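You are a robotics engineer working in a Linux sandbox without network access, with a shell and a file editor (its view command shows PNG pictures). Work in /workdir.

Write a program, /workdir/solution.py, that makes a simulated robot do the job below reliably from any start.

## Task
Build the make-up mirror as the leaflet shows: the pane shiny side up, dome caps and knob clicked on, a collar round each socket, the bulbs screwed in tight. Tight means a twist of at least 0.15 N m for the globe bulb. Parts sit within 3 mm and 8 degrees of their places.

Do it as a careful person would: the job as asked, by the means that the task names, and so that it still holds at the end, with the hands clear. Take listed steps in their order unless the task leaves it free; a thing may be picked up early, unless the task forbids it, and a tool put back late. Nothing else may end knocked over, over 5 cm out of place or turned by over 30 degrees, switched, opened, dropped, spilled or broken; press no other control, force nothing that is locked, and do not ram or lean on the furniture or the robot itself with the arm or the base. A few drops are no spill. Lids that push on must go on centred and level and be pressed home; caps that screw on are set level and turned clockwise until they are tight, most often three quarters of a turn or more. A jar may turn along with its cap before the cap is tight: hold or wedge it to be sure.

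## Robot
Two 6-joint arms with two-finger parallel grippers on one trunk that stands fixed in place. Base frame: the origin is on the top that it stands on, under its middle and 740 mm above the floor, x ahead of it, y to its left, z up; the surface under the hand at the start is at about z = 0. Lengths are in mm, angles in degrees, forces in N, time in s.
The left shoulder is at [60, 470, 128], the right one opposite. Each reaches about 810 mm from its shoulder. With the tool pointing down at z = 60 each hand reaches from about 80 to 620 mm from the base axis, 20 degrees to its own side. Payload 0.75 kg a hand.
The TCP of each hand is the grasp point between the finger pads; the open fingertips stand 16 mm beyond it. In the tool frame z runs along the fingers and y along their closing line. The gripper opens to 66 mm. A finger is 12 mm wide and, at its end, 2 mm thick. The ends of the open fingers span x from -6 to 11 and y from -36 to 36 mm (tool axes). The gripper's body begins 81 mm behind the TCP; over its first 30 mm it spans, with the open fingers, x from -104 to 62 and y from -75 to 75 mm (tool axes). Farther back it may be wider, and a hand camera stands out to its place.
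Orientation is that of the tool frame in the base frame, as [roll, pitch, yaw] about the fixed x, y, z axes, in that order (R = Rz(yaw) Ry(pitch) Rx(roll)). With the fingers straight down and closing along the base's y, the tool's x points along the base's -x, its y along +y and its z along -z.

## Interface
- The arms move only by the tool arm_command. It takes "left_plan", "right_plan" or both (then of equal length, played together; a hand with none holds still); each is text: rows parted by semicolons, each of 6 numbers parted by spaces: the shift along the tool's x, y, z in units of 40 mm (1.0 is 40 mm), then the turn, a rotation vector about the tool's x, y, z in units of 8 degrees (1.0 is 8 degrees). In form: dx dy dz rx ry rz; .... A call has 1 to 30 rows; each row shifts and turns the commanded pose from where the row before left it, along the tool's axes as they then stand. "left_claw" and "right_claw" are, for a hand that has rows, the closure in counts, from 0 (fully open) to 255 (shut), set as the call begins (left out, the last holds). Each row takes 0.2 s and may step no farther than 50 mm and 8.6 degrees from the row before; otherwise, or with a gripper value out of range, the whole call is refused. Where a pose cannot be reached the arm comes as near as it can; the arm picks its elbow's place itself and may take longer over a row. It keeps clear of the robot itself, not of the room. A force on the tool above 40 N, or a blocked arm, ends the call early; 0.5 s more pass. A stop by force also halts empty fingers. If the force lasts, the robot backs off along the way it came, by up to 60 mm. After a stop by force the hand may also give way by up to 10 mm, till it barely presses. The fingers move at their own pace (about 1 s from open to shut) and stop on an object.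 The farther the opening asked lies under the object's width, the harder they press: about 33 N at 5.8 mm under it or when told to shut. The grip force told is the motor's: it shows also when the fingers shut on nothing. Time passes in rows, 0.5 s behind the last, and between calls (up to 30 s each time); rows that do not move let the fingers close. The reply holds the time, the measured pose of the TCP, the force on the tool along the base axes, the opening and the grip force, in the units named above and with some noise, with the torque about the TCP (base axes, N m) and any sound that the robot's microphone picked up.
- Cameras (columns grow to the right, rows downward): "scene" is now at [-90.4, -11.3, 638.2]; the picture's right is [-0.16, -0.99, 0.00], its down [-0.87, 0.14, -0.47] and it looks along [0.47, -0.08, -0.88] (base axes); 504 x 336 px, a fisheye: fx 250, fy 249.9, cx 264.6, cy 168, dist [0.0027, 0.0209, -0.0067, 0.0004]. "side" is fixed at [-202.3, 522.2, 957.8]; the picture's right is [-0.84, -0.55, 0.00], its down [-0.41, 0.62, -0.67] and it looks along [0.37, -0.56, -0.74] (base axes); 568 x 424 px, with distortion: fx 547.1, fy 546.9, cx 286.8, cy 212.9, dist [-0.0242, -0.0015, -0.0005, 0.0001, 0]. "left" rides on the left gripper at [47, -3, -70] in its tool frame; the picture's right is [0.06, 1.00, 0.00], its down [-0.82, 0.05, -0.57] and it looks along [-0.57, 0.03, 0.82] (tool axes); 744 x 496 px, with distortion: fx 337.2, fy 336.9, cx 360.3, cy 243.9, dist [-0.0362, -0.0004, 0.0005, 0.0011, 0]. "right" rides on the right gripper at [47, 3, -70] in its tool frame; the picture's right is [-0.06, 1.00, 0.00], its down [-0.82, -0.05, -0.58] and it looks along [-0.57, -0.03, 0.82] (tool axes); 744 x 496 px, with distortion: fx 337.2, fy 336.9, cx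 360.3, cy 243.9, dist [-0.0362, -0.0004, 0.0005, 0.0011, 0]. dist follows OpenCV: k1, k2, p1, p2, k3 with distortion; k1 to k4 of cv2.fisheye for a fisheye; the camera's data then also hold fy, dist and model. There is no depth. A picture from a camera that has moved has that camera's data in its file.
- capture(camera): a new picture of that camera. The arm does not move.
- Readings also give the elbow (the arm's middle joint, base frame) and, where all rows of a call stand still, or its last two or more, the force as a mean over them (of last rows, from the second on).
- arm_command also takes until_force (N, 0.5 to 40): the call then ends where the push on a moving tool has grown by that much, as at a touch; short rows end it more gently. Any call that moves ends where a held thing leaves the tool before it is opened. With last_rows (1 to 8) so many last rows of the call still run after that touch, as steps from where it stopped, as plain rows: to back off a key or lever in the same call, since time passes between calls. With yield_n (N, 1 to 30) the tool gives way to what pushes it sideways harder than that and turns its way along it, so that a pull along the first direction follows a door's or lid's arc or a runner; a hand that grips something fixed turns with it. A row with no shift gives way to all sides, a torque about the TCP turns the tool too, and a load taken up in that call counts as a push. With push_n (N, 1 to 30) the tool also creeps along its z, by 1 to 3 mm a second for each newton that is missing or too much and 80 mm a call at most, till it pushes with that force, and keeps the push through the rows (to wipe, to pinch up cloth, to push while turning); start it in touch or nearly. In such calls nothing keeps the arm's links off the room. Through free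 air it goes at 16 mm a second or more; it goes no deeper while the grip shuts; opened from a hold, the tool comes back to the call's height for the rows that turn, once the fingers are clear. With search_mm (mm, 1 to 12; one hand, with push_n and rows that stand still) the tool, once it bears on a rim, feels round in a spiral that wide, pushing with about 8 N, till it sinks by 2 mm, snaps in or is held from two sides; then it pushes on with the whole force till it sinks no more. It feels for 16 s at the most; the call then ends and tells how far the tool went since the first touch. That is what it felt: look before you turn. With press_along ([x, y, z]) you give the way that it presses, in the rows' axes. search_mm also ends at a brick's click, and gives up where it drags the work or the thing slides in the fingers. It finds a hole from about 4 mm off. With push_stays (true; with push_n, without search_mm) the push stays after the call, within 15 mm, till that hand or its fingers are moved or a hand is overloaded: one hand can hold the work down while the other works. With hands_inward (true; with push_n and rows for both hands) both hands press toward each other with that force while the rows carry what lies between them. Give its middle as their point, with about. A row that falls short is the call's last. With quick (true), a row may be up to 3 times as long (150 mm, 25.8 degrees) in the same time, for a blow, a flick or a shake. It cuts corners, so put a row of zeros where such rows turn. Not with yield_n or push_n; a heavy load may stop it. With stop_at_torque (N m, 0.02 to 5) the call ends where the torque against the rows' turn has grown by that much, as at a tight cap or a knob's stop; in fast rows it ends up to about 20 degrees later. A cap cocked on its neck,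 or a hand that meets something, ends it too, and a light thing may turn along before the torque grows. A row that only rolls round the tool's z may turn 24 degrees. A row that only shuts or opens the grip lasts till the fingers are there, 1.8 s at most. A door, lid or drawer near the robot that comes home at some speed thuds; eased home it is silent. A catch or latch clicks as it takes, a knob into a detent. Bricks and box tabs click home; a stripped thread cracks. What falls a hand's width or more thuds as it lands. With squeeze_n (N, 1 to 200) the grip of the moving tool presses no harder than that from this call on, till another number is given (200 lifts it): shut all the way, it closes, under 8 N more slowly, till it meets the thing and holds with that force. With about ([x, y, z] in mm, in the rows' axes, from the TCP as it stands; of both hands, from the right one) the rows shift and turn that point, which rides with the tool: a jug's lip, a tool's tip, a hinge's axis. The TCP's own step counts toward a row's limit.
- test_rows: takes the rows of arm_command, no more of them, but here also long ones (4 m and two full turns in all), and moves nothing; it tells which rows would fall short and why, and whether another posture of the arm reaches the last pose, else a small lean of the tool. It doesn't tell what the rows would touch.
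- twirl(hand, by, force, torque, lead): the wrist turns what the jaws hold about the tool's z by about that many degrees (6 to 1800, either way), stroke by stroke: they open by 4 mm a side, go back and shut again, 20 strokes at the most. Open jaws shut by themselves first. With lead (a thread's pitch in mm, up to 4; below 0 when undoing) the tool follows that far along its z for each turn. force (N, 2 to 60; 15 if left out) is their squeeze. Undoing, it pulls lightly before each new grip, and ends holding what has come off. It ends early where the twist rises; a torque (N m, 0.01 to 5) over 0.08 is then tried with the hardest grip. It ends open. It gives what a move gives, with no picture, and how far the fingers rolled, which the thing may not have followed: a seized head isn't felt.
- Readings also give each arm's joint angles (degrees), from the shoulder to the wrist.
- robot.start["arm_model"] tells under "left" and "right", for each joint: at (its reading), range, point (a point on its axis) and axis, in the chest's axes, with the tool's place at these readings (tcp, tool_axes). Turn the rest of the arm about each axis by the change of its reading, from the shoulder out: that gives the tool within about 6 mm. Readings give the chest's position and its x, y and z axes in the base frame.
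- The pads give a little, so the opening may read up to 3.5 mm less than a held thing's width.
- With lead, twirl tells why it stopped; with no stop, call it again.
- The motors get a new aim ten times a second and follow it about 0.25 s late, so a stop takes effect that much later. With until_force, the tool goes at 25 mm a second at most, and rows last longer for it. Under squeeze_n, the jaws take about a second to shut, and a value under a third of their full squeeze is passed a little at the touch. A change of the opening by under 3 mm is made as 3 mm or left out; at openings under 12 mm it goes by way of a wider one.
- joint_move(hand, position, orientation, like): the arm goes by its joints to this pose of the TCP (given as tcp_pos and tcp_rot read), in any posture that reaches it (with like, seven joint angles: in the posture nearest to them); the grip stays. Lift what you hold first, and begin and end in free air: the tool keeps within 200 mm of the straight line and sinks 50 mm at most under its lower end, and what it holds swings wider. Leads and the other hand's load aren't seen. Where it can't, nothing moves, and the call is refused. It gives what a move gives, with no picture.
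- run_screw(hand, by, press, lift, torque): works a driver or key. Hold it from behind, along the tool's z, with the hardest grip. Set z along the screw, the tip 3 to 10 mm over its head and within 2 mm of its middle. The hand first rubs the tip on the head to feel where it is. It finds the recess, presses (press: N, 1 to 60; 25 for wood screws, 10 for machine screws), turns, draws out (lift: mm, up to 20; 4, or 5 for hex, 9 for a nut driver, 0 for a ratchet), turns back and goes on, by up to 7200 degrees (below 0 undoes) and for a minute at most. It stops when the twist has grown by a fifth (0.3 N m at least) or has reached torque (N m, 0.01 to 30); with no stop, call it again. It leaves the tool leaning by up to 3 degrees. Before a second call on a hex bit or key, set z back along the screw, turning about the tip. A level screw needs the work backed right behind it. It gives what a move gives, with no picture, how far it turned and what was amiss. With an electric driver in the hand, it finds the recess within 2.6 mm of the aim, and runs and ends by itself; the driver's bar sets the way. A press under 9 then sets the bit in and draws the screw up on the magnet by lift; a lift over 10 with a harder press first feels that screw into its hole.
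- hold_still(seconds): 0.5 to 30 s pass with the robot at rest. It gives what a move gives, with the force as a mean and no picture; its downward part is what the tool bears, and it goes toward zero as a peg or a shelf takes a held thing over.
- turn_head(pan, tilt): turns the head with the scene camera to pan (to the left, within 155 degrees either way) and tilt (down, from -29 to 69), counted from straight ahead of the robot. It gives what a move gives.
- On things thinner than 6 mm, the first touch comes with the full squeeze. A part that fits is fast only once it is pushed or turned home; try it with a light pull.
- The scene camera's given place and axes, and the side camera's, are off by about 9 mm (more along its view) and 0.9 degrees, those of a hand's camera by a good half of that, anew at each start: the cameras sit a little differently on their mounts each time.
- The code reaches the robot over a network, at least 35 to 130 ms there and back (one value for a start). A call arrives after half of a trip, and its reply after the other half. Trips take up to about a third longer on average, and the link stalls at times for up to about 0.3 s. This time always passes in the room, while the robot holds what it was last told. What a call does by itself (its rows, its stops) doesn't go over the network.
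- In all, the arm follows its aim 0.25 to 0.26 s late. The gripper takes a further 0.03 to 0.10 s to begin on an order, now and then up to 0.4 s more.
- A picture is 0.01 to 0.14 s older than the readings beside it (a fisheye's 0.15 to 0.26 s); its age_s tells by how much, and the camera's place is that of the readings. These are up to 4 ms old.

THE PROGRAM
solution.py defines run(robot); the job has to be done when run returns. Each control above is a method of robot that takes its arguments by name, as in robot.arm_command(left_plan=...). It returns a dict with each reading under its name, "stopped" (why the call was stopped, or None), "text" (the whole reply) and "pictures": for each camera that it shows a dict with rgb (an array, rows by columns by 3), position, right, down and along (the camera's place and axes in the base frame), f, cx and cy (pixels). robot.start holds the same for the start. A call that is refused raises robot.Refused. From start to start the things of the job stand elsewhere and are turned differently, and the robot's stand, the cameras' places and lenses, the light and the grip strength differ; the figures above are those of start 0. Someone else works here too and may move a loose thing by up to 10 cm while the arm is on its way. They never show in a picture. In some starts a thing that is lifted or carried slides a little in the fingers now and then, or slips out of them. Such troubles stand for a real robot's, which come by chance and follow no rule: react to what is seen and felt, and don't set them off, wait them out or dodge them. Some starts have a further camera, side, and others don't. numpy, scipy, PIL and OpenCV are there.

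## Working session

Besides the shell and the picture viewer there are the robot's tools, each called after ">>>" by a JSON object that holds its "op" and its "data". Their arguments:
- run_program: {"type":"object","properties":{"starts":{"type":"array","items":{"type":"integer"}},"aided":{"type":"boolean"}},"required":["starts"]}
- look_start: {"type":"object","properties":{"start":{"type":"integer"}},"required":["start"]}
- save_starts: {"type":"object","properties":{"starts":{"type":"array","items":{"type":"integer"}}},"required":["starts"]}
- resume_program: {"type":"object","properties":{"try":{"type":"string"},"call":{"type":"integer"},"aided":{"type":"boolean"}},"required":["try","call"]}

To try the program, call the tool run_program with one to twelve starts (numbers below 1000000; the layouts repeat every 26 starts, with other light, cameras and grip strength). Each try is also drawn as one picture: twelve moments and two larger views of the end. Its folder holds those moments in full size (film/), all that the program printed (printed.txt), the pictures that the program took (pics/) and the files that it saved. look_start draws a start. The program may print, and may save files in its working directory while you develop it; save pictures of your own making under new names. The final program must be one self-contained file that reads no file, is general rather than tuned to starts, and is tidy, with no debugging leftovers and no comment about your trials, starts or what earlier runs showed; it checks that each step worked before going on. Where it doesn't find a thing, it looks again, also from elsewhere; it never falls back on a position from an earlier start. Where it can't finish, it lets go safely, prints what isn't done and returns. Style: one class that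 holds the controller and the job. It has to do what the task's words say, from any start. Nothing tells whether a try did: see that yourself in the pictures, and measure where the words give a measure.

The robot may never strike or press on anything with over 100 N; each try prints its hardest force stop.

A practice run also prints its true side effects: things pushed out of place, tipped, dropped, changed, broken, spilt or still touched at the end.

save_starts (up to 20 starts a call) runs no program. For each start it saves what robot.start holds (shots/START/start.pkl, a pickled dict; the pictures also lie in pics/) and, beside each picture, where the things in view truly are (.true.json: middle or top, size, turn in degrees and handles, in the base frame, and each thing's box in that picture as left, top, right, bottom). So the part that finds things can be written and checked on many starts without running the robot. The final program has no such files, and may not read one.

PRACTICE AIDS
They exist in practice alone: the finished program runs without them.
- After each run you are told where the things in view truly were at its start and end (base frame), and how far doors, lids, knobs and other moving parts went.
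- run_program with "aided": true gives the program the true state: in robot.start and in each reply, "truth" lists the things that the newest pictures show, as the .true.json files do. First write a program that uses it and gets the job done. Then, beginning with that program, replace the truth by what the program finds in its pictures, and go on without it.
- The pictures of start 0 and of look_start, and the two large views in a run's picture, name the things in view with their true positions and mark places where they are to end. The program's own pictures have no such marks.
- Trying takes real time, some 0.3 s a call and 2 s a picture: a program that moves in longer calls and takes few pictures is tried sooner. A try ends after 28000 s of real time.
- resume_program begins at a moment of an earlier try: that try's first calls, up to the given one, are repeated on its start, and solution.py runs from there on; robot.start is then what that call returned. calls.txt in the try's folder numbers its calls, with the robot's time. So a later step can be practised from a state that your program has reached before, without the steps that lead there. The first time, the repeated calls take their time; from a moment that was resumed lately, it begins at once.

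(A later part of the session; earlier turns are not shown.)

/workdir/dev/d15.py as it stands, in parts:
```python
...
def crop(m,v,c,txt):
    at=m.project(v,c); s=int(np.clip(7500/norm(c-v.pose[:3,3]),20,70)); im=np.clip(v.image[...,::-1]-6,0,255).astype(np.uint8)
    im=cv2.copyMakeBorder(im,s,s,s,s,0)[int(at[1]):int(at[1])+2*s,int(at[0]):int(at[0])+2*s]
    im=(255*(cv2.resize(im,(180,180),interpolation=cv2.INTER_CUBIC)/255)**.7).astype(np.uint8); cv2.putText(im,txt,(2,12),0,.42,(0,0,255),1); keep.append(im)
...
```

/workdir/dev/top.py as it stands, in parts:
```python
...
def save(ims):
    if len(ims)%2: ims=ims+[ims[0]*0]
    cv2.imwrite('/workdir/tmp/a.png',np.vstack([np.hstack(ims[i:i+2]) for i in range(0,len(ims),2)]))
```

View /workdir/runs/041_start159/film.png

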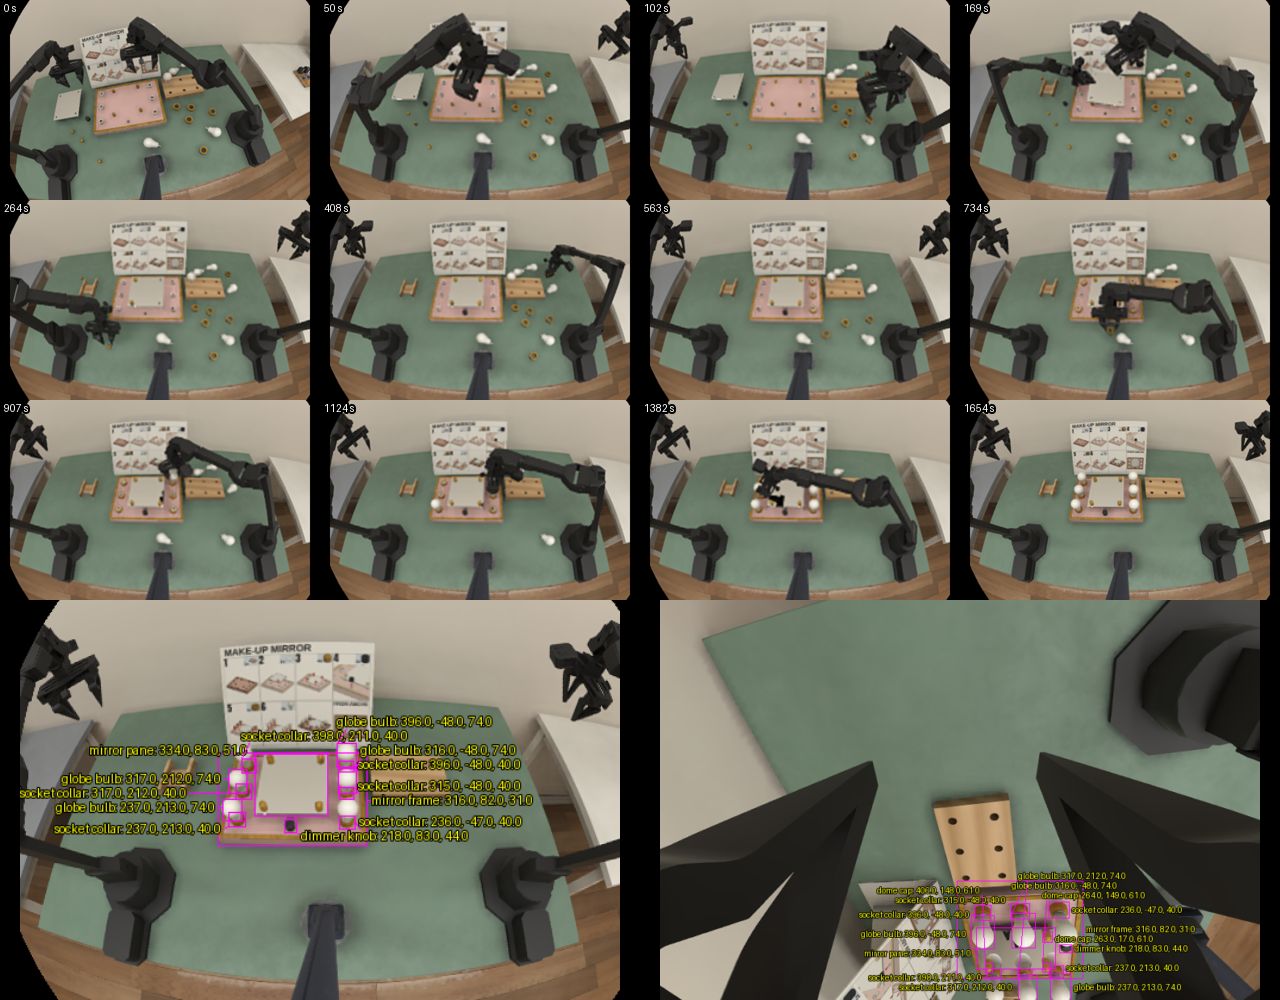

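```bash
cd /workdir; cat > dev/ends.py <<'E'
import sys,glob
from PIL import Image, ImageDraw
runs=sorted(glob.glob('/workdir/runs/%s_*'%sys.argv[1]))
tiles=[]
for r in runs:
    f=sorted(glob.glob(r+'/film/*.png'))[-1]
    im=Image.open(f).convert('RGB'); w,h=im.size
    t=im.crop((int(w*.22),int(h*.2),int(w*.78),int(h*.75))).resize((480,315),Image.LANCZOS)
    ImageDraw.Draw(t).text((4,4),r.split('/')[-1],fill=(255,0,0)); tiles.append(t)
S=Image.new('RGB',(480*3,315*((len(tiles)+2)//3)))
for i,t in enumerate(tiles): S.paste(t,(480*(i%3),315*(i//3)))
S.save('/workdir/tmp/ends.png')
E
python dev/ends.py 041; cat src/a_geometry.py src/b_vision.py | head -400
```

```text
"""Builds the make-up mirror: pane, dome caps, knob, socket collars and bulbs, in the leaflet's order.

The arms' readings are some degrees off, so each arm first calibrates itself on pictures of the mirror frame.
Things are then located by fitting their outlines to the hand cameras' pictures, before each grasp and again
in the hand. Poses are 4 x 4 matrices in the base frame; lengths are in mm and angles in degrees.
"""
import itertools
from functools import partial
from types import SimpleNamespace as Record

import cv2
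import numpy as np
from numpy.linalg import inv, norm

# ---- The things of the job. Round parts have their origin on their axis, with z up when they are fitted. ----

BOARD_TOP, BORDER_TOP, STANDOFF_TOP, SOCKET_TOP, PIN_TOP, SHAFT_TOP, RACK_TOP, REST_TOP = 32, 35, 48, 50, 62, 47, 24, 30
FRAME_HALF, BOARD_HALF, BORDER_WIDTH = np.array([175, 130]), np.array([163, 118]), 10.6
PANE_HALF, PANE_THICKNESS, RACK_HALF = np.array([85, 90]), 5, np.array([65, 105])
LEAFLET_HALF_WIDTH, LEAFLET_LEAN, LEAFLET_TOP = 210, np.tan(np.radians(30)), 290
HOLES = np.array([(x, y) for x in (-66, 66) for y in (-71, 71)])
PANE_SEAT = np.array([0, 18])
STUDS, SHAFT = HOLES + PANE_SEAT, np.array([0, -98])
SOCKETS = np.array([(x, y) for x in (-130, 130) for y in (80, 0, -80)])
RACK_HOLES = np.array([(x, y) for x in (-37, 37) for y in (-74, 0, 74)])
REST_PIECES = [(-40, (6, 55), REST_TOP), (40, (6, 55), REST_TOP), (0, (34, 30), 5)]  # middle along x, half sizes, top
COLLAR_BORE = 11.9
LYING_LEAN, THREAD_PITCH, THREAD_LENGTH = 74, 2.8, 8.4
TIGHT = 0.3  # N m as read: the 0.15 that is asked, the wrist's friction and a margin
BULB_LENGTH = 57.5  # from the middle of the globe to the end of the base

# Heights of the origin: entry, where the part meets its seat; engaged, where it cannot fall off; seated, at the end.
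# outline: convex pieces as (radius, height) rings.
CAP = Record(name="dome cap", colour="gold", radius=9, height=16, seats=STUDS, entry=PIN_TOP, engaged=58, seated=53,
             outline=[[(9, 0), (9, 10.8), (7.4, 13), (4, 16)]])
KNOB = Record(name="knob", colour="dark", radius=12, height=18, seats=[SHAFT], entry=SHAFT_TOP, engaged=43, seated=35,
              outline=[[(12, 0), (12, 17), (11, 18)]])
COLLAR = Record(name="collar", colour="gold", radius=18, height=16, seats=SOCKETS, entry=SOCKET_TOP, engaged=43.5,
                seated=BOARD_TOP, outline=[[(18, 0), (18, 16)]])
BULB = Record(name="bulb", colour="white", radius=22.5, height=22.5, seats=SOCKETS, entry=SOCKET_TOP + BULB_LENGTH,
              engaged=103.5, seated=91,
              outline=[[(18.1, -13.8), (13.7, -27.9)], [(13.7, -27.9), (12.8, -38.4), (11.1, -42.1)],
                       [(6.5, -42.1), (6.5, -BULB_LENGTH)]])
KINDS = (CAP, KNOB, COLLAR, BULB)

# ---- The robot. Joints: waist, shoulder, elbow, forearm roll, wrist pitch, wrist roll. ----

UPPER_ARM, FOREARM, HAND = np.array([59.55, 0, 300]), 300, 199.8
STRAIGHTEST_ELBOW = 27
JOINT_RANGE = np.array([(-76.5, -70, STRAIGHTEST_ELBOW - 6, -170, 11, -172), (62, 67, 159, 170, 124, 172)])  # left arm
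JOINT_STIFFNESS = np.array([43, 265, 227, 10.4, 37, 10.4])  # N m for a radian
MIRRORED = np.array([-1, 1, 1, -1, 1, -1])
OPEN_WIDTH = 66
FULL_SQUEEZE = 200
RELAY_COST = 3  # what laying a part down on the way adds to the cost of a plan
DEAD_END = 40  # the cost of a place from which no arm can take a part
GLOBE_GRIP = np.array([0, 0, 4])  # the point of the tool that lies at a globe's middle while it is turned
BASE_IN_SIGHT = 12  # the least slant at which a held bulb's base shows beside its globe
HOOK_DEPTH = 4.5  # how far a fingertip dips into a collar to drag it
BEARING_DOWN = (0, 0.4, 0, 0, 0, 0)  # a lead of the shoulder that keeps a resting hand from creeping upward
HOVER = 45  # how far short of a grasp the last look is taken
CLICK_FORCES = (0, 5, 8, 11, 14, 17, 20)  # N on top of the light push that has seated a part
# Where a part is tried round the middle of its seat: ahead of the camera and to its side.
PECKS = np.array([(0, 0), (0, 0), (0.8, 0), (1.5, 0.2), (-0.5, 0.8), (-0.5, -0.8), (0.6, -1.2), (0.6, 1.2), (-1.4, 0)])
FINGER_CORNERS = np.array([(8.8, -33.1, 15.7), (-0.95, -32.7, 14.7), (8.8, 33.1, 15.7), (-0.95, 32.7, 14.7)])
# Cuts through a finger, from its tip: z, least and most x, inner and outer face beyond half the opening.
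FINGER_CUTS = [(15.7, -1, 9, 0, 2), (-22, -12, 15, 2.2, 20), (-35, -16, 16, 3, 24), (-38, -17, 24.5, 3, 26),
               (-50, -20, 29, 3.5, 30), (-72, -24, 30, 3, 31)]
# Balls (x, y, z, radius) that cover a finger, with y beyond half the opening, and the rest of the gripper.
FINGER_BALLS = np.array([(1, 1, 13.5, 2.2), (7, 1, 13.5, 2.2), (0, 2, 6, 4), (7, 2, 6, 4), (3, 4, -4, 7.5),
                         (2, 6, -16, 11), (1, 11, -33, 17), (3, 14, -60, 25)])
BODY_BALLS = np.array([(x, y, -95, 21) for x in (-17, 10) for y in (-60, -30, 0, 30, 60)]
                      + [(52, 0, -79, 17), (35, 0, -92, 14), (-45, 0, -130, 22), (-82, 0, -124, 34),
                         (-5, 0, -135, 38), (0, 0, -200, 40)])


# ---- Geometry ----

def spin(axis, angle):
    """Rotation matrices about a coordinate axis."""
    angle = np.radians(angle)
    i, j = (axis + 1) % 3, (axis + 2) % 3
    R = np.zeros(np.shape(angle) + (3, 3))
    R[..., axis, axis] = 1
    R[..., i, i] = R[..., j, j] = np.cos(angle)
    R[..., j, i], R[..., i, j] = np.sin(angle), -np.sin(angle)
    return R


def pose(R=np.eye(3), at=(0, 0, 0)):
    R, at = np.asarray(R, float), np.asarray(at, float)
    M = np.zeros(np.broadcast_shapes(R.shape[:-2], at.shape[:-1]) + (4, 4))
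    M[..., :3, :3], M[..., :3, 3], M[..., 3, 3] = R, at, 1
    return M


def shift(x, y, z):
    return pose(at=(x, y, z))


def lifted(M, height):
    return shift(0, 0, height) @ M


def carry(M, points):
    """Points (or one point) of a body, given the body's pose or poses."""
    points = np.asarray(points, float)
    if points.ndim == 1:
        return M[..., :3, :3] @ points + M[..., :3, 3]
    return points @ np.swapaxes(M[..., :3, :3], -1, -2) + M[..., None, :3, 3]


def twist(v):
    """The pose of a shift and a rotation vector."""
    return pose(cv2.Rodrigues(np.radians(np.asarray(v[3:], float)))[0], v[:3])


def untwist(M):
    w = np.stack([M[..., 2, 1] - M[..., 1, 2], M[..., 0, 2] - M[..., 2, 0], M[..., 1, 0] - M[..., 0, 1]], -1) / 2
    sine = norm(w, axis=-1) + 1e-12
    angle = np.degrees(np.arctan2(sine, (M[..., 0, 0] + M[..., 1, 1] + M[..., 2, 2] - 1) / 2))
    return np.concatenate([M[..., :3, 3], w * (angle / sine)[..., None]], -1)


def unit(v):
    return v / (norm(v, axis=-1, keepdims=True) + 1e-12)


def bearing(v):
    return np.degrees(np.arctan2(v[..., 1], v[..., 0]))


def lean_of(M):
    """The angle between a pose's z axis and the vertical."""
    return np.degrees(np.arccos(np.clip(M[..., 2, 2], -1, 1)))


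def flat(M, height=0):
    return pose(spin(2, bearing(M[:3, 0])), (M[0, 3], M[1, 3], height))


def tool_turn(heading, tilt, slope=0):
    """The camera faces the heading, the fingers lean that way by tilt, and their closing line has this slope."""
    return spin(2, heading) @ spin(0, slope) @ spin(1, 180 - np.asarray(tilt))


def all_of(*values):
    """Every combination of these values, as one array for each."""
    return [grid.ravel() for grid in np.meshgrid(*values)]


def tool_poses(point, offset, headings, tilts, slopes=(0,)):
    """Tool poses that bring the tool's point `offset` to `point`, and the tilt of each."""
    heading, tilt, slope = all_of(headings, tilts, slopes)
    R = tool_turn(heading, tilt, slope)
    return pose(R, point - R @ np.asarray(offset, float)), tilt


def turn_onto(a, b):
    """The least rotation that brings the direction a onto b."""
    axis = np.cross(a, b)
    return cv2.Rodrigues(unit(axis) * np.arctan2(norm(axis), a @ b))[0]


def placements(grip, point, lean, headings=range(0, 360, 10)):
    """Tool poses that bring a held part's origin to a point with its axis leaning so, the closing line about level."""
    tilts = np.arange(-85, 86)
    off = abs(lean_of(tool_turn(0, tilts) @ grip[:3, :3]) - lean)
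    R = tool_turn(0, tilts[(off + 0.1 * abs(tilts)).argmin()])
    axis = R @ grip[:3, 2]
    R = spin(2, np.array(headings)) @ turn_onto(axis, spin(2, bearing(axis)) @ spin(1, lean)[:, 2]) @ R
    return pose(R, point - R @ grip[:3, 3])


def centre(kind, M):
    """The middle of a part, or of a bulb's globe."""
    return carry(M, (0, 0, 0 if kind is BULB else kind.height / 2))


def squared(kind, grip):
    """A part's pose in the tool once the fingers have centred it and laid their pads on its sides or its ends."""
    axis, middle = grip[:3, 2], centre(kind, grip) * (1, 0, 1)
    onto = axis if kind is BULB else unit(axis * ((0, 1, 0) if abs(axis[1]) > 0.7 else (1, 0, 1)))
    turned = pose(turn_onto(axis, onto) @ grip[:3, :3])
    return pose(at=middle - centre(kind, turned)) @ turned


def slant_of(grip):
    """How far a held bulb's base points from the way of the fingers toward the camera's side."""
    return np.degrees(np.arctan2(-grip[..., 0, 2], -grip[..., 2, 2]))


def span(kind, grip):
    """How thick a held thing is between the fingers."""
    if kind is None:
        return PANE_THICKNESS
    return kind.height if kind is not BULB and abs(grip[1, 2]) > 0.7 else 2 * kind.radius


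def pane_hold(edge, slew, flip, tilt=0, width=PANE_THICKNESS, depth=28):
    """The tool pose in which the lower finger, `depth` from its tip, lies at a point of the pane's lower edge.

    edge: a pose at that point with x into the pane; slew: the fingers' angle from x; flip: the camera's side.
    """
    along, up = spin(2, slew)[:, 0], np.array([0, 0, flip])
    R = np.stack([np.cross(up, along), up, along], 1)
    return edge @ pose(spin(1, tilt)) @ pose(R, R @ (-4, 0, depth - 16) + (0, 0, width / 2))


def hinged(edge, distance, tilt):
    """An edge of the pane, raised by tilting the pane about a line that far from it."""
    return edge @ pose(spin(1, tilt), (distance, 0, 0)) @ shift(-distance, 0, 0)


def ring(radius, centre, count=32):
    angle = np.arange(count) * 2 * np.pi / count
    return np.asarray(centre, float) + radius * np.stack([np.cos(angle), np.sin(angle), 0 * angle], 1)


def box(half, bottom, top):
    return np.array([(x * half[0], y * half[1], z) for x in (-1, 1) for y in (-1, 1) for z in (bottom, top)], float)


def ball(radius, centre):
    rim = ring(radius, (0, 0, 0), 8)
    return centre + np.vstack([rim, rim @ spin(0, 90), rim @ spin(1, 90)])


def solve(misfit, x, steps, scale=np.inf):
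    """Gauss-Newton with a unit prior on x; misfits well over `scale` count little."""
    for _ in range(steps):
        r = misfit(x)
        J = np.stack([(misfit(x + 1e-3 * e) - r) / 1e-3 for e in np.eye(len(x))], 1)
        weighted = J.T / (1 + (r / scale) ** 2)
        x = x - np.linalg.solve(weighted @ J + np.eye(len(x)), weighted @ r + x)
    return x


def by_cost(options):
    """The options that are possible, the cheapest first."""
    return sorted((option for option in options if np.isfinite(option.cost)), key=lambda option: option.cost)


def cheapest(options):
    return next(iter(by_cost(options)), None)


def block(M, half, top, rounding=0, bottom=-100, lean=0):
    """An obstacle: an upright rounded box about a pose, which may lean along the pose's x."""
    return M[0, 3], M[1, 3], np.radians(bearing(M[:3, 0])), half[0], half[1], rounding, bottom, top, lean


def post(at, radius, top, lean=0):
    return block(shift(at[0], at[1], 0), (0, 0), top, radius, lean=lean)


def combined(a, b):
    """The signed distance to a corner, from those to its two faces."""
    return np.sqrt(np.maximum(a, 0) ** 2 + np.maximum(b, 0) ** 2) + np.minimum(np.maximum(a, b), 0)


def distance_to(blocks, points):
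    """The signed distance from each point to the nearest obstacle."""
    x, y, yaw, half_x, half_y, rounding, bottom, top, lean = np.array(blocks, np.float32).T
    points = points.astype(np.float32)
    dx, dy, z = points[..., 0, None] - x, points[..., 1, None] - y, points[..., 2, None]
    a = abs(dx * np.cos(yaw) + dy * np.sin(yaw) - lean * z) - half_x
    b = abs(dy * np.cos(yaw) - dx * np.sin(yaw)) - half_y
    side, over = (combined(a, b) - rounding) / np.sqrt(1 + lean ** 2), np.maximum(z - top, bottom - z)
    return combined(side, over).min(-1)


def block_points(obstacle):
    """Points on an obstacle's surface whose hull is the obstacle."""
    x, y, yaw, half_x, half_y, rounding, bottom, top, lean = obstacle
    edge = ring(1, (0, 0, 0), 12) @ spin(2, 15)
    edge = rounding * edge + np.sign(edge) * (half_x, half_y, 0)
    edge = np.vstack([edge, (edge + np.roll(edge, 1, 0)) / 2])
    points = np.vstack([edge + (lean * z, 0, z) for z in np.linspace(max(bottom, 0), top, 3)])
    return carry(pose(spin(2, np.degrees(yaw)), (x, y, 0)), points)


def part_blocks(kind, M):
    """A loose or fitted part as obstacles."""
    if kind is BULB:
        balls = [(0, 22.5), (-32, 14), (-52, 8)]
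    elif M[2, 2] > 0.9:
        return [post(M[:3, 3], kind.radius, M[2, 3] + kind.height)]
    else:
        balls = [(kind.height / 2, kind.radius + 2)]
    return [post(at, radius, at[2] + radius) for z, radius in balls for at in [carry(M, (0, 0, z))]]


# ---- Arm model, in axes at the shoulder ----

def forward(q):
    """The tool's pose, the elbow and the wrist for joint angles."""
    q = np.moveaxis(np.asarray(q, float), -1, 0)
    upper = spin(2, q[0]) @ spin(1, q[1])
    fore = upper @ spin(1, q[2] - 90)
    hand = fore @ spin(0, q[3]) @ spin(1, q[4]) @ spin(0, q[5])
    elbow = upper @ UPPER_ARM
    wrist = elbow + FOREARM * fore[..., 0]
    return pose(hand @ spin(1, 90), wrist + HAND * hand[..., 0]), elbow, wrist


def backward(M):
    """Joint angles for tool poses, with the elbow up and the wrist bent forward; NaN where out of reach."""
    wrist = M[..., :3, 3] - HAND * M[..., :3, 2]
    upper, span = norm(UPPER_ARM), norm(wrist, axis=-1)
    crook = np.degrees(np.arctan2(UPPER_ARM[0], UPPER_ARM[2]))
    with np.errstate(invalid="ignore"):
        shoulder = np.degrees(np.arccos(wrist[..., 2] / span)
                              - np.arccos((upper ** 2 + span ** 2 - FOREARM ** 2) / (2 * upper * span))) - crook
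        elbow = np.degrees(np.arccos((span ** 2 - upper ** 2 - FOREARM ** 2) / (2 * upper * FOREARM))) + crook
    waist = bearing(wrist)
    W = spin(1, 90 - shoulder - elbow) @ spin(2, -waist) @ M[..., :3, :3] @ spin(1, -90)
    return np.stack([waist, shoulder, elbow, np.degrees(np.arctan2(W[..., 1, 0], -W[..., 2, 0])),
                     np.degrees(np.arccos(np.clip(W[..., 0, 0], -1, 1))),
                     np.degrees(np.arctan2(W[..., 0, 1], W[..., 0, 2]))], -1)


def joint_lag(q, sense):
    """How far the command has to lead the soft joints, by their load and the sense in which each last moved."""
    tool, elbow, wrist = forward(q)
    hand = carry(tool, (-15, 0, -110))
    outward = spin(2, q[0])[:, 0] / 1000
    on_shoulder = (hand / 2 + (wrist + elbow) / 4) @ outward
    on_elbow = (0.7 * hand + 0.15 * wrist - 0.85 * elbow) @ outward
    forearm = unit(wrist - elbow)
    axes = np.array([forearm, unit(np.cross(forearm, tool[:3, 2]))])
    on_wrist = np.cross(hand - wrist, axes)[:, 2] / 1000
    sag = np.r_[0, 2.7 * on_shoulder, 1.85 * on_elbow, 2.3 * on_wrist, 0]
    return sense * (0.08, 0.15 + 1.35 * on_shoulder, 0.35, 0.12, 0.13, 0.15) - sag


def joint_give(q, point):
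    """How far each soft joint gives for a newton that pushes up at a point of the tool."""
    levers = (carry(forward(q + np.eye(6))[0], point) - carry(forward(q)[0], point))[:, 2] / np.radians(1000)
    return np.degrees(levers / JOINT_STIFFNESS)


def rows_between(poses):
    """The steps from pose to pose in the units of arm_command, each cut up to fit a row."""
    rows = []
    for start, end in zip(poses, poses[1:]):
        step = untwist(inv(start) @ end)
        count = int(max(norm(step[:3]) / 49, norm(step[3:]) / 8.4)) + 1
        stops = np.array([twist(step * i / count) for i in range(count + 1)])
        rows += list(untwist(inv(stops[:-1]) @ stops[1:]) / (40, 40, 40, 8, 8, 8))
    return rows


# What the robot's own controller keeps the grippers out of, by its readings.
KEEP_OUT = [post((60, 470), 113, 165), post((60, -470), 113, 165), post((0, 0), 55, 700, lean=-0.03)]


def gripper_balls(width):
    finger = FINGER_BALLS + (0, width / 2, 0, 0)
    return np.vstack([finger, finger * (1, -1, 1, 1), BODY_BALLS])


def fingers_lowest(tools, width):
    """The height of the fingers' lowest point in each tool pose."""
    balls = gripper_balls(width)[:2 * len(FINGER_BALLS)]
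    return (carry(tools, balls[:, :3])[..., 2] - balls[:, 3]).min(-1)


# ---- Pictures ----

def ramp(value, start, end):
    return np.clip((value - start) / (end - start), 0, 1)


def colours(picture):
    """The smoothed picture, its brightness, and how red and how yellow it is."""
    image = cv2.GaussianBlur(picture["rgb"].astype(np.float32), (0, 0), 0.7) + 6
    r, g, b = cv2.split(image)
    return image, (r + g + b) / 3, np.log(r / g), np.log(g / b)


def colour_cast(picture):
    """How far a camera's colours are off, judged by the green table."""
    _, light, red, yellow = colours(picture)
    lit = light > 80
    table = lit & (red < np.percentile(red[lit], 8) + 0.04)
    return float(np.median(red[table])) + 0.145, float(np.median(yellow[table])) - 0.16


def camera_pose(picture):
    u, _, v = np.linalg.svd(np.array([picture["right"], picture["down"], picture["along"]]).T)
    return pose(u @ v, picture["position"])


def make_view(picture, cast, camera):
    """A picture with its lens, its pose and a soft mask for each colour of the job."""
    image, light, red, yellow = colours(picture)
    red, yellow = red - cast[0], yellow - cast[1]
    lit = ramp(light, 50, 70)
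    green, pink = ramp(red, -0.04, -0.12), ramp(red, 0.09, 0.15) * ramp(yellow, 0.24, 0.16) * lit
```

View /workdir/tmp/ends.png

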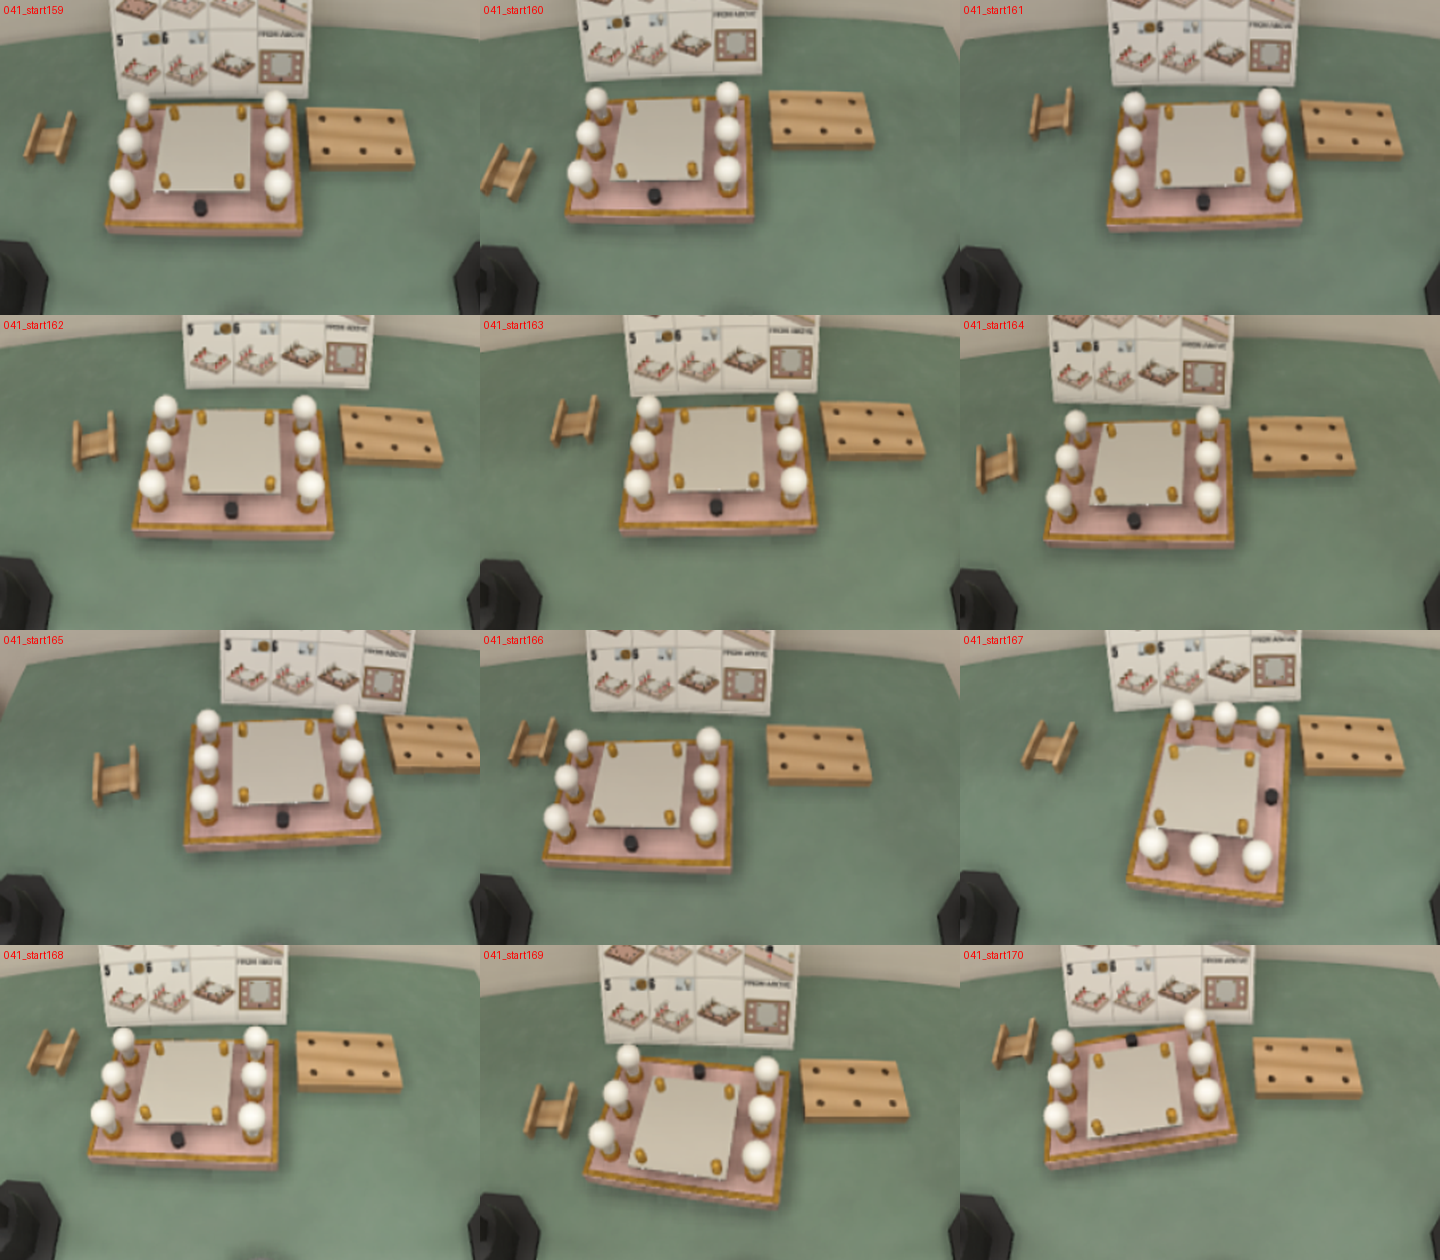

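```bash
cd /workdir; sed -n 30,360p src/b_vision.py
```

```text
    red, yellow = red - cast[0], yellow - cast[1]
    lit = ramp(light, 50, 70)
    green, pink = ramp(red, -0.04, -0.12), ramp(red, 0.09, 0.15) * ramp(yellow, 0.24, 0.16) * lit
    known = (green * lit * (yellow < 0.26) + pink)[::4, ::4] > 0.8
    light = light / (np.median((light / (1 + 0.55 * pink))[::4, ::4][known]) if known.sum() > 200 else 140)
    plain = (1 - green - pink) * ramp(red, 0.24, 0.14) * ramp(yellow, 0.6, 0.4)
    masks = dict(green=green, pink=pink, plain=plain, gold=ramp(yellow, 0.4, 0.8) * ramp(red, -0.1, 0.05),
                 wood=ramp(yellow, 0.2, 0.3) * ramp(yellow, 0.8, 0.6) * ramp(red, 0.08, 0.18),
                 white=plain * ramp(light, 0.65, 1.05), bright=np.minimum(light, 2),
                 dark=np.maximum(ramp(light, 0.55, 0.3), ramp(light, 0.85, 0.55) * plain),
                 grey=np.maximum(ramp(light, 0.55, 0.3), ramp(light, 1.1, 0.9) * plain))
    return Record(image=image, masks=masks, pose=camera, hidden=np.zeros(light.shape, np.uint8),
                  focal=np.array([picture["f"], picture["fy"]]), centre=np.array([picture["cx"], picture["cy"]]),
                  lens=np.array(picture["dist"], float), fisheye=picture["model"] == "fisheye")


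def pixels(view, points):
    """Where points in the camera's axes are seen."""
    k = view.lens
    if view.fisheye:
        radius = norm(points[..., :2], axis=-1) + 1e-9
        angle = np.arctan2(radius, points[..., 2])
        bent = angle * np.polyval([k[3], k[2], k[1], k[0], 1], angle ** 2)
        return points[..., :2] * (bent / radius)[..., None] * view.focal + view.centre
    xy = points[..., :2] / np.maximum(points[..., 2:], 1)
    x, y = xy[..., 0], xy[..., 1]
    r2 = np.minimum(x * x + y * y, 4)
    gain = 1 + r2 * (k[0] + r2 * (k[1] + r2 * k[4])) + np.clip(2 * k[2] * y + 2 * k[3] * x, -0.1, 0.1)
    return (xy * gain[..., None] + r2[..., None] * (k[3], k[2])) * view.focal + view.centre


def project(view, points, M=np.eye(4)):
    return pixels(view, carry(inv(view.pose) @ M, points))


def sight(view, pixel):
    """The direction in which a hand camera sees a pixel."""
    K = np.array([[view.focal[0], 0, view.centre[0]], [0, view.focal[1], view.centre[1]], [0, 0, 1]])
    xy = cv2.undistortPoints(np.array([[pixel]], float), K, view.lens).ravel()
    return view.pose[:3, :3] @ unit(np.r_[xy, 1])


def sample(image, at, outside=None):
    at = np.clip(at, -9999, 9999).astype(np.float32)
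    border = dict(borderMode=cv2.BORDER_REPLICATE) if outside is None else dict(borderValue=outside)
    return cv2.remap(image, at[..., 0], at[..., 1], cv2.INTER_LINEAR, **border)


def paint(view, mask, points, margin=0):
    """Fill the outline of a convex body into a mask."""
    seen = carry(inv(view.pose), points)
    seen = seen[seen[:, 2] > 5]
    if len(seen) > 2:
        hull = cv2.convexHull(np.clip(pixels(view, seen), -9999, 9999).round().astype(np.int32))
        cv2.fillConvexPoly(mask, hull, 1)
        if margin:
            cv2.polylines(mask, [hull], True, 1, 2 * margin)


def in_view(view, at):
    return sample(view.hidden, at[None], 1)[0] == 0


def search_from_above(view, image, height, half, yaws, rim=16):
    """The pose of the level rectangle that stands out best in a signed image, and its score (2 at best)."""
    x, y = np.meshgrid(np.arange(-100, 800, 4.), np.arange(-800, 800, 4.), indexing="ij")
    grid = np.stack([x, y, np.full_like(x, height)], -1)
    seen = carry(inv(view.pose), grid)
    above = sample(image * (view.hidden == 0), pixels(view, seen), 0) * (seen[..., 2] > 20)
    reach = np.arange(-(int(norm(half) + rim) // 4 + 2), int(norm(half) + rim) // 4 + 3) * 4.
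    offsets = np.stack(np.meshgrid(reach, reach, indexing="ij"), -1)
    best = (-np.inf, None)
    for yaw in yaws:
        beyond = (abs(offsets @ spin(2, yaw)[:2, :2]) - half).max(-1)
        inside, band, around = beyond < 0, (beyond < 0) & (beyond > -rim), (beyond > 0) & (beyond < rim)
        template = (inside / inside.sum() + band / band.sum()) / 2 - around / around.sum()
        score = cv2.filter2D(above, -1, template.astype(np.float32), borderType=cv2.BORDER_CONSTANT)
        spot = np.unravel_index(score.argmax(), score.shape)
        if score[spot] > best[0]:
            best = (score[spot], pose(spin(2, yaw), grid[spot] * (1, 1, 0)))
    return best[1], best[0]


def search_frame(view, start, spread):
    """The pose near `start` at which the frame's pink board and gold border cover the picture best.

    spread: how far it may be off along and about the camera's axes.
    """
    rim = np.array([(s, t)[::order] for s in (-1, 1) for t in np.linspace(-1, 1, 9) for order in (1, -1)])
    inside, border, outside = (np.c_[rim * (BOARD_HALF + out), np.full(len(rim), BORDER_TOP)] for out in (-9, 5, 24))
    dice, mean, spread = np.random.default_rng(0), np.zeros(6), np.array(spread, float)
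    for blur in 9, 6, 4, 3, 2, 2:
        pink, gold = (cv2.GaussianBlur((2 * view.masks[colour] - 1) * (view.hidden == 0), (0, 0), blur)
                      for colour in ("pink", "gold"))
        steps = mean + spread * dice.standard_normal((600, 6))
        poses = view.pose @ np.array([twist(step) for step in steps]) @ inv(view.pose) @ start
        score = sum(sample(image, project(view, points, poses), 0).sum(1)
                    for image, points in ((pink, inside), (gold, border), (-pink, outside)))
        best = steps[np.argsort(-score)[:30]]
        mean, spread = best.mean(0), 1.2 * best.std(0)
    return poses[score.argmax()]


# ---- Outlines. A trace is (points of a body, points a little along the edge, points off the body, colour). ----

def line_trace(start, end, outward, colour, count=30):
    start, end = np.asarray(start, float), np.asarray(end, float)
    points = start + (np.arange(count)[:, None] + 0.5) / count * (end - start)
    return points, points + 0.1 * unit(end - start), points + 0.1 * np.asarray(outward), colour


def ring_trace(radius, centre, outward, colour, count=24):
    points = ring(radius, centre, count)
    spoke = 0.1 * unit(points - centre)
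    return points, points + np.cross((0, 0, 1), spoke), points + outward * spoke, colour


def some(trace, chosen):
    return trace[0][chosen], trace[1][chosen], trace[2][chosen], trace[3]


def hull_traces(view, M, pieces, shades):
    """The silhouette of a body that is made of convex pieces."""
    seen = [project(view, piece, M) for piece in pieces]
    hulls = [cv2.convexHull(at.astype(np.float32), returnPoints=False)[:, 0] for at in seen]
    traces = []
    for i, (piece, colour) in enumerate(zip(pieces, shades)):
        loop = np.r_[hulls[i], hulls[i][0]]
        length = np.r_[0, np.cumsum(norm(np.diff(seen[i][loop], axis=0), axis=1))] + 1e-9
        stops = np.linspace(0, length[-1], int(np.clip(length[-1] / 2.5, 16, 64)), endpoint=False)
        points, ahead, behind = (np.stack([np.interp((stops + d) % length[-1], length, c) for c in piece[loop].T], 1)
                                 for d in (0, 0.7, -0.7))
        at, free = project(view, points, M), np.ones(len(points), bool)
        for j in set(range(len(pieces))) - {i}:
            corners = seen[j][hulls[j]]
            normal = unit(np.roll(corners, -1, 0) - corners) @ [[0, -1], [1, 0]]
            free &= (at @ normal.T - (corners * normal).sum(1)).max(1) > 0.3
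        away = points + 0.1 * unit(points - piece.mean(0))
        traces.append(some((points, points + ahead - behind, away, colour), free))
    return traces


def part_pieces(view, M, kind):
    pieces = [np.vstack([ring(radius, (0, 0, z)) for radius, z in piece]) for piece in kind.outline]
    if kind is BULB:
        eye = carry(inv(M), view.pose[:3, 3])
        share = min(kind.radius / norm(eye), 0.9)
        facing = spin(2, bearing(eye)) @ spin(1, np.degrees(np.arccos(unit(eye)[2])))
        pieces.insert(0, kind.radius * ring(np.sqrt(1 - share ** 2), (0, 0, share), 48) @ facing.T)
    return pieces


def part_traces(view, M, kind):
    pieces = part_pieces(view, M, kind)
    traces = hull_traces(view, M, pieces, ["white"] * 3 + [None] if kind is BULB else [kind.colour])
    if kind is COLLAR and len(traces[0][0]) > 40:
        eye = carry(inv(M), view.pose[:3, 3])
        near, far = (kind.height, 0) if eye[2] > 0 else (0, kind.height)
        mouth = ring_trace(COLLAR_BORE, np.array([0, 0, near]), -1, None, 32)
        end = ring_trace(COLLAR_BORE, np.array([0, 0, far]), -1, "gold", 32)
        through = norm((end[0] + (eye - end[0]) * (near - far) / (eye[2] - far))[:, :2], axis=1) < COLLAR_BORE - 1
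        traces += [mouth, some(end, through)]
    return traces


def body_traces(view, M, kind=BULB):
    """The silhouette of a bulb's globe or of another part's body."""
    return hull_traces(view, M, part_pieces(view, M, kind)[:1], [kind.colour])


def rack_traces(view, M):
    holes = [ring_trace(7.5, np.r_[hole, RACK_TOP], -1, None, 8) for hole in RACK_HOLES]
    return hull_traces(view, M, [box(RACK_HALF, 0, RACK_TOP)], ["wood"]) + holes


def rest_traces(view, M):
    """The pane's rest, whose pose is that of its top."""
    return hull_traces(view, M, [box(half, 0, top) + (x, 0, -REST_TOP) for x, half, top in REST_PIECES], ["wood"] * 3)


def leaflet_face(across, heights):
    return np.array([(z * LEAFLET_LEAN, y * LEAFLET_HALF_WIDTH, z) for y in across for z in heights])


def leaflet_traces(view, M):
    """The foot of the leaflet and the lower part of its sides."""
    sides = [line_trace(*leaflet_face([side], [10, 130]), (0, side, 0), "plain", 15) for side in (-1, 1)]
    return sides + [line_trace(*leaflet_face([-1, 1], [0]), (-1, 0, 0), "plain", 40)]


def frame_traces(view, M, bare=True):
    """The frame's gold border and sockets, and the standoffs while no pane hides them."""
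    eye, traces = carry(inv(M), view.pose[:3, 3]), []
    for axis, side, (outward, extra) in itertools.product((0, 1), (-1, 1), ((-1, 0), (1, BORDER_WIDTH))):
        across, along = side * np.eye(3)[axis], np.eye(3)[1 - axis] * BOARD_HALF[1 - axis]
        middle = across * (BOARD_HALF[axis] + extra) + (0, 0, BORDER_TOP)
        if (eye - middle) @ across * outward < 0:
            traces.append(line_trace(middle - along, middle + along, across * outward, "gold", 40))
    for socket in SOCKETS:
        top = np.r_[socket, SOCKET_TOP]
        rim = ring_trace(11, top, 1, "white")
        far = ((rim[0] - top) * (eye - rim[0])).sum(1) < 0
        traces += [ring_trace(7.3, top, -1, "bright"), some(rim, far)]
    for stud in STUDS if bare else []:
        standoff = np.vstack([ring(8, np.r_[stud, z]) for z in (BOARD_TOP, STANDOFF_TOP)])
        traces += hull_traces(view, M, [standoff], ["gold"])
    return traces


def pane_traces(view, M):
    """The outline of the pane and of its holes."""
    eye = carry(inv(M), view.pose[:3, 3])
    traces = [ring_trace(4.5, np.r_[hole, PANE_THICKNESS], -1, None, 12) for hole in HOLES]
    for axis, side in itertools.product((0, 1), (-1, 1)):
        across, along = side * np.eye(3)[axis], np.eye(3)[1 - axis] * PANE_HALF[1 - axis]
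        middle = across * PANE_HALF[axis] + (0, 0, PANE_THICKNESS * (eye @ across < PANE_HALF[axis]))
        traces.append(line_trace(middle - along, middle + along, across, "plain"))
    return traces


def find_edges(view, at, normal, colour, reach):
    """Along each normal, the nearest clear edge, by preference one where the colour ends; also whether there is one."""
    steps = np.arange(-reach - 2, reach + 2.01, 0.5)
    line = at[:, None] + normal[:, None] * steps[:, None]
    seen = sample(view.image, line)
    change = norm(seen[:, 5:-3] - seen[:, 3:-5], axis=2)
    steps, score = steps[4:-4], change * (sample(view.hidden, line[:, 4:-4], 1) == 0)
    if colour:
        mask = sample(view.masks[colour], line)
        score = score * np.clip(0.25 + mask[:, :-8] - mask[:, 8:], 0, 1)
    score = score * np.exp(-0.6 * (steps / reach) ** 2)
    row, best = np.arange(len(at)), np.clip(score.argmax(1), 2, len(steps) - 3)
    best = best + np.argmax([change[row, best + d] for d in (-1, 0, 1)], 0) - 1
    before, peak, after = (change[row, best + d] for d in (-1, 0, 1))
    offset = steps[best] + np.clip((before - after) / np.minimum(before - 2 * peak + after, -1e-6), -2, 2) / 4
    return at + normal * offset[:, None], (score.max(1) > 1.5) & (peak >= before) & (peak >= after)


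def fit(view, traces_of, start, spread, reaches, pivot=None):
    """Move a body from `start` until its outline lies on the picture's edges.

    spread: how far it may be off along and about the axes of `pivot` (the base's, at the body, if not given).
    Gives the pose, how many outline points agree and are visible, and the share that agree of those and of all.
    """
    pivot = pose(at=start[:3, 3]) if pivot is None else pivot
    spread, back, x = np.asarray(spread, float), inv(pivot) @ start, np.zeros(6)
    for reach in reaches:
        M, matches, total, visible = pivot @ twist(x * spread) @ back, [], 0, 0
        for points, ahead, away, colour in traces_of(view, M):
            if not len(points):
                continue
            at = project(view, points, M)
            free = in_view(view, at) & (carry(inv(view.pose) @ M, points)[:, 2] > 30)
            total, visible = total + len(at), visible + free.sum()
            if free.any():
                normal = unit(project(view, ahead, M) - at) @ [[0, -1], [1, 0]]
                normal *= np.sign((normal * (project(view, away, M) - at)).sum(1))[:, None]
                found, clear = find_edges(view, at[free], normal[free], colour, reach)
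                matches.append((points[free][clear], found[clear], normal[free][clear]))
        if sum(len(match[0]) for match in matches) < 6:
            return Record(pose=start, count=0, visible=visible, share=0, whole=0)
        points, found, normal = (np.concatenate(column) for column in zip(*matches))

        def misfit(y):
            return ((project(view, points, pivot @ twist(y * spread) @ back) - found) * normal).sum(1)

        x = solve(misfit, x, 3, reach / 4)
        count = (abs(misfit(x)) < np.maximum(0.9, 110 / norm(carry(inv(view.pose) @ M, points), axis=1))).sum()
    M = pivot @ twist(x * spread) @ back
    return Record(pose=M, count=count, visible=visible, share=count / visible, whole=count / total)


def best_fit(results):
    return max(results, key=lambda seen: seen.count * seen.share, default=Record(count=0, share=0, whole=0))


def overlap(view, M, kind, image):
    """The sum of a signed image over a part's silhouette."""
    hulls = [cv2.convexHull(np.clip(project(view, piece, M), -999, 1999).round().astype(np.int32))
             for piece in part_pieces(view, M, kind)]
    corners = np.vstack(hulls)[:, 0]
    low = np.clip(corners.min(0), 0, np.array(image.shape[::-1]) - 1)
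    patch = image[low[1]:max(corners[:, 1].max(), low[1]) + 1, low[0]:max(corners[:, 0].max(), low[0]) + 1]
    mask = np.zeros(patch.shape, np.uint8)
    for hull in hulls:
        cv2.fillConvexPoly(mask, (hull - low).astype(np.int32), 1)
    return float((patch * mask).sum())


def tip_corners(edge, inward):
    """The two corners at the end of a finger's outline; none if it does not end as a finger does."""
    first, second = edge[(edge @ (inward, -1)).argmax()], edge[(edge @ (inward, 0.08)).argmax()]
    a, b, tip = norm(edge - first, axis=1), norm(edge - second, axis=1), norm(first - second)
    sides = (a > 7) & (a < 40) & (b > tip), (a > 3) & (b > 3) & (a + b < tip + 2), (b > 4) & (b < 40) & (a > tip)
    if tip > 45 or min(side.sum() for side in sides) < 5:
        return []
    lines = [cv2.fitLine(edge[side].astype(np.float32), cv2.DIST_HUBER, 0, 0.01, 0.01).ravel() for side in sides]
    outer, end, inner = ((dy, -dx, dx * y - dy * x) for dx, dy, x, y in lines)
    return [point[:2] / point[2] for point in (np.cross(outer, end), np.cross(end, inner))]


def finger_corners(brightest):
    """The pixels of FINGER_CORNERS, from the brightest that each pixel was in several pictures."""
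    large = cv2.resize(brightest, None, fx=3, fy=3, interpolation=cv2.INTER_LINEAR)
    gap = np.median(large[450:900, 960:1260])
    for level in 46 + (gap - 46) * np.array([0.5, 0.4, 0.3]):
        outlines = cv2.findContours((large < level).astype(np.uint8), cv2.RETR_EXTERNAL, cv2.CHAIN_APPROX_NONE)[0]
        fingers = sorted(sorted(outlines, key=cv2.contourArea)[-2:], key=lambda outline: outline[:, 0, 0].mean())
        corners = [corner for outline, inward in zip(fingers, (1, -1))
                   for corner in tip_corners((outline[:, 0] - 1) / 3, inward)]
        if len(corners) == 4:
            return np.array(corners)
    return None


def finger_pieces(width):
    """Convex pieces that cover both fingers, in the tool's axes."""
    cuts = [[(x, y + width / 2, z) for x in (low, high) for y in (inner, outer)]
            for z, low, high, inner, outer in FINGER_CUTS]
    return [np.array(a + b) * (1, side, 1) for a, b in zip(cuts, cuts[1:]) for side in (-1, 1)]
```

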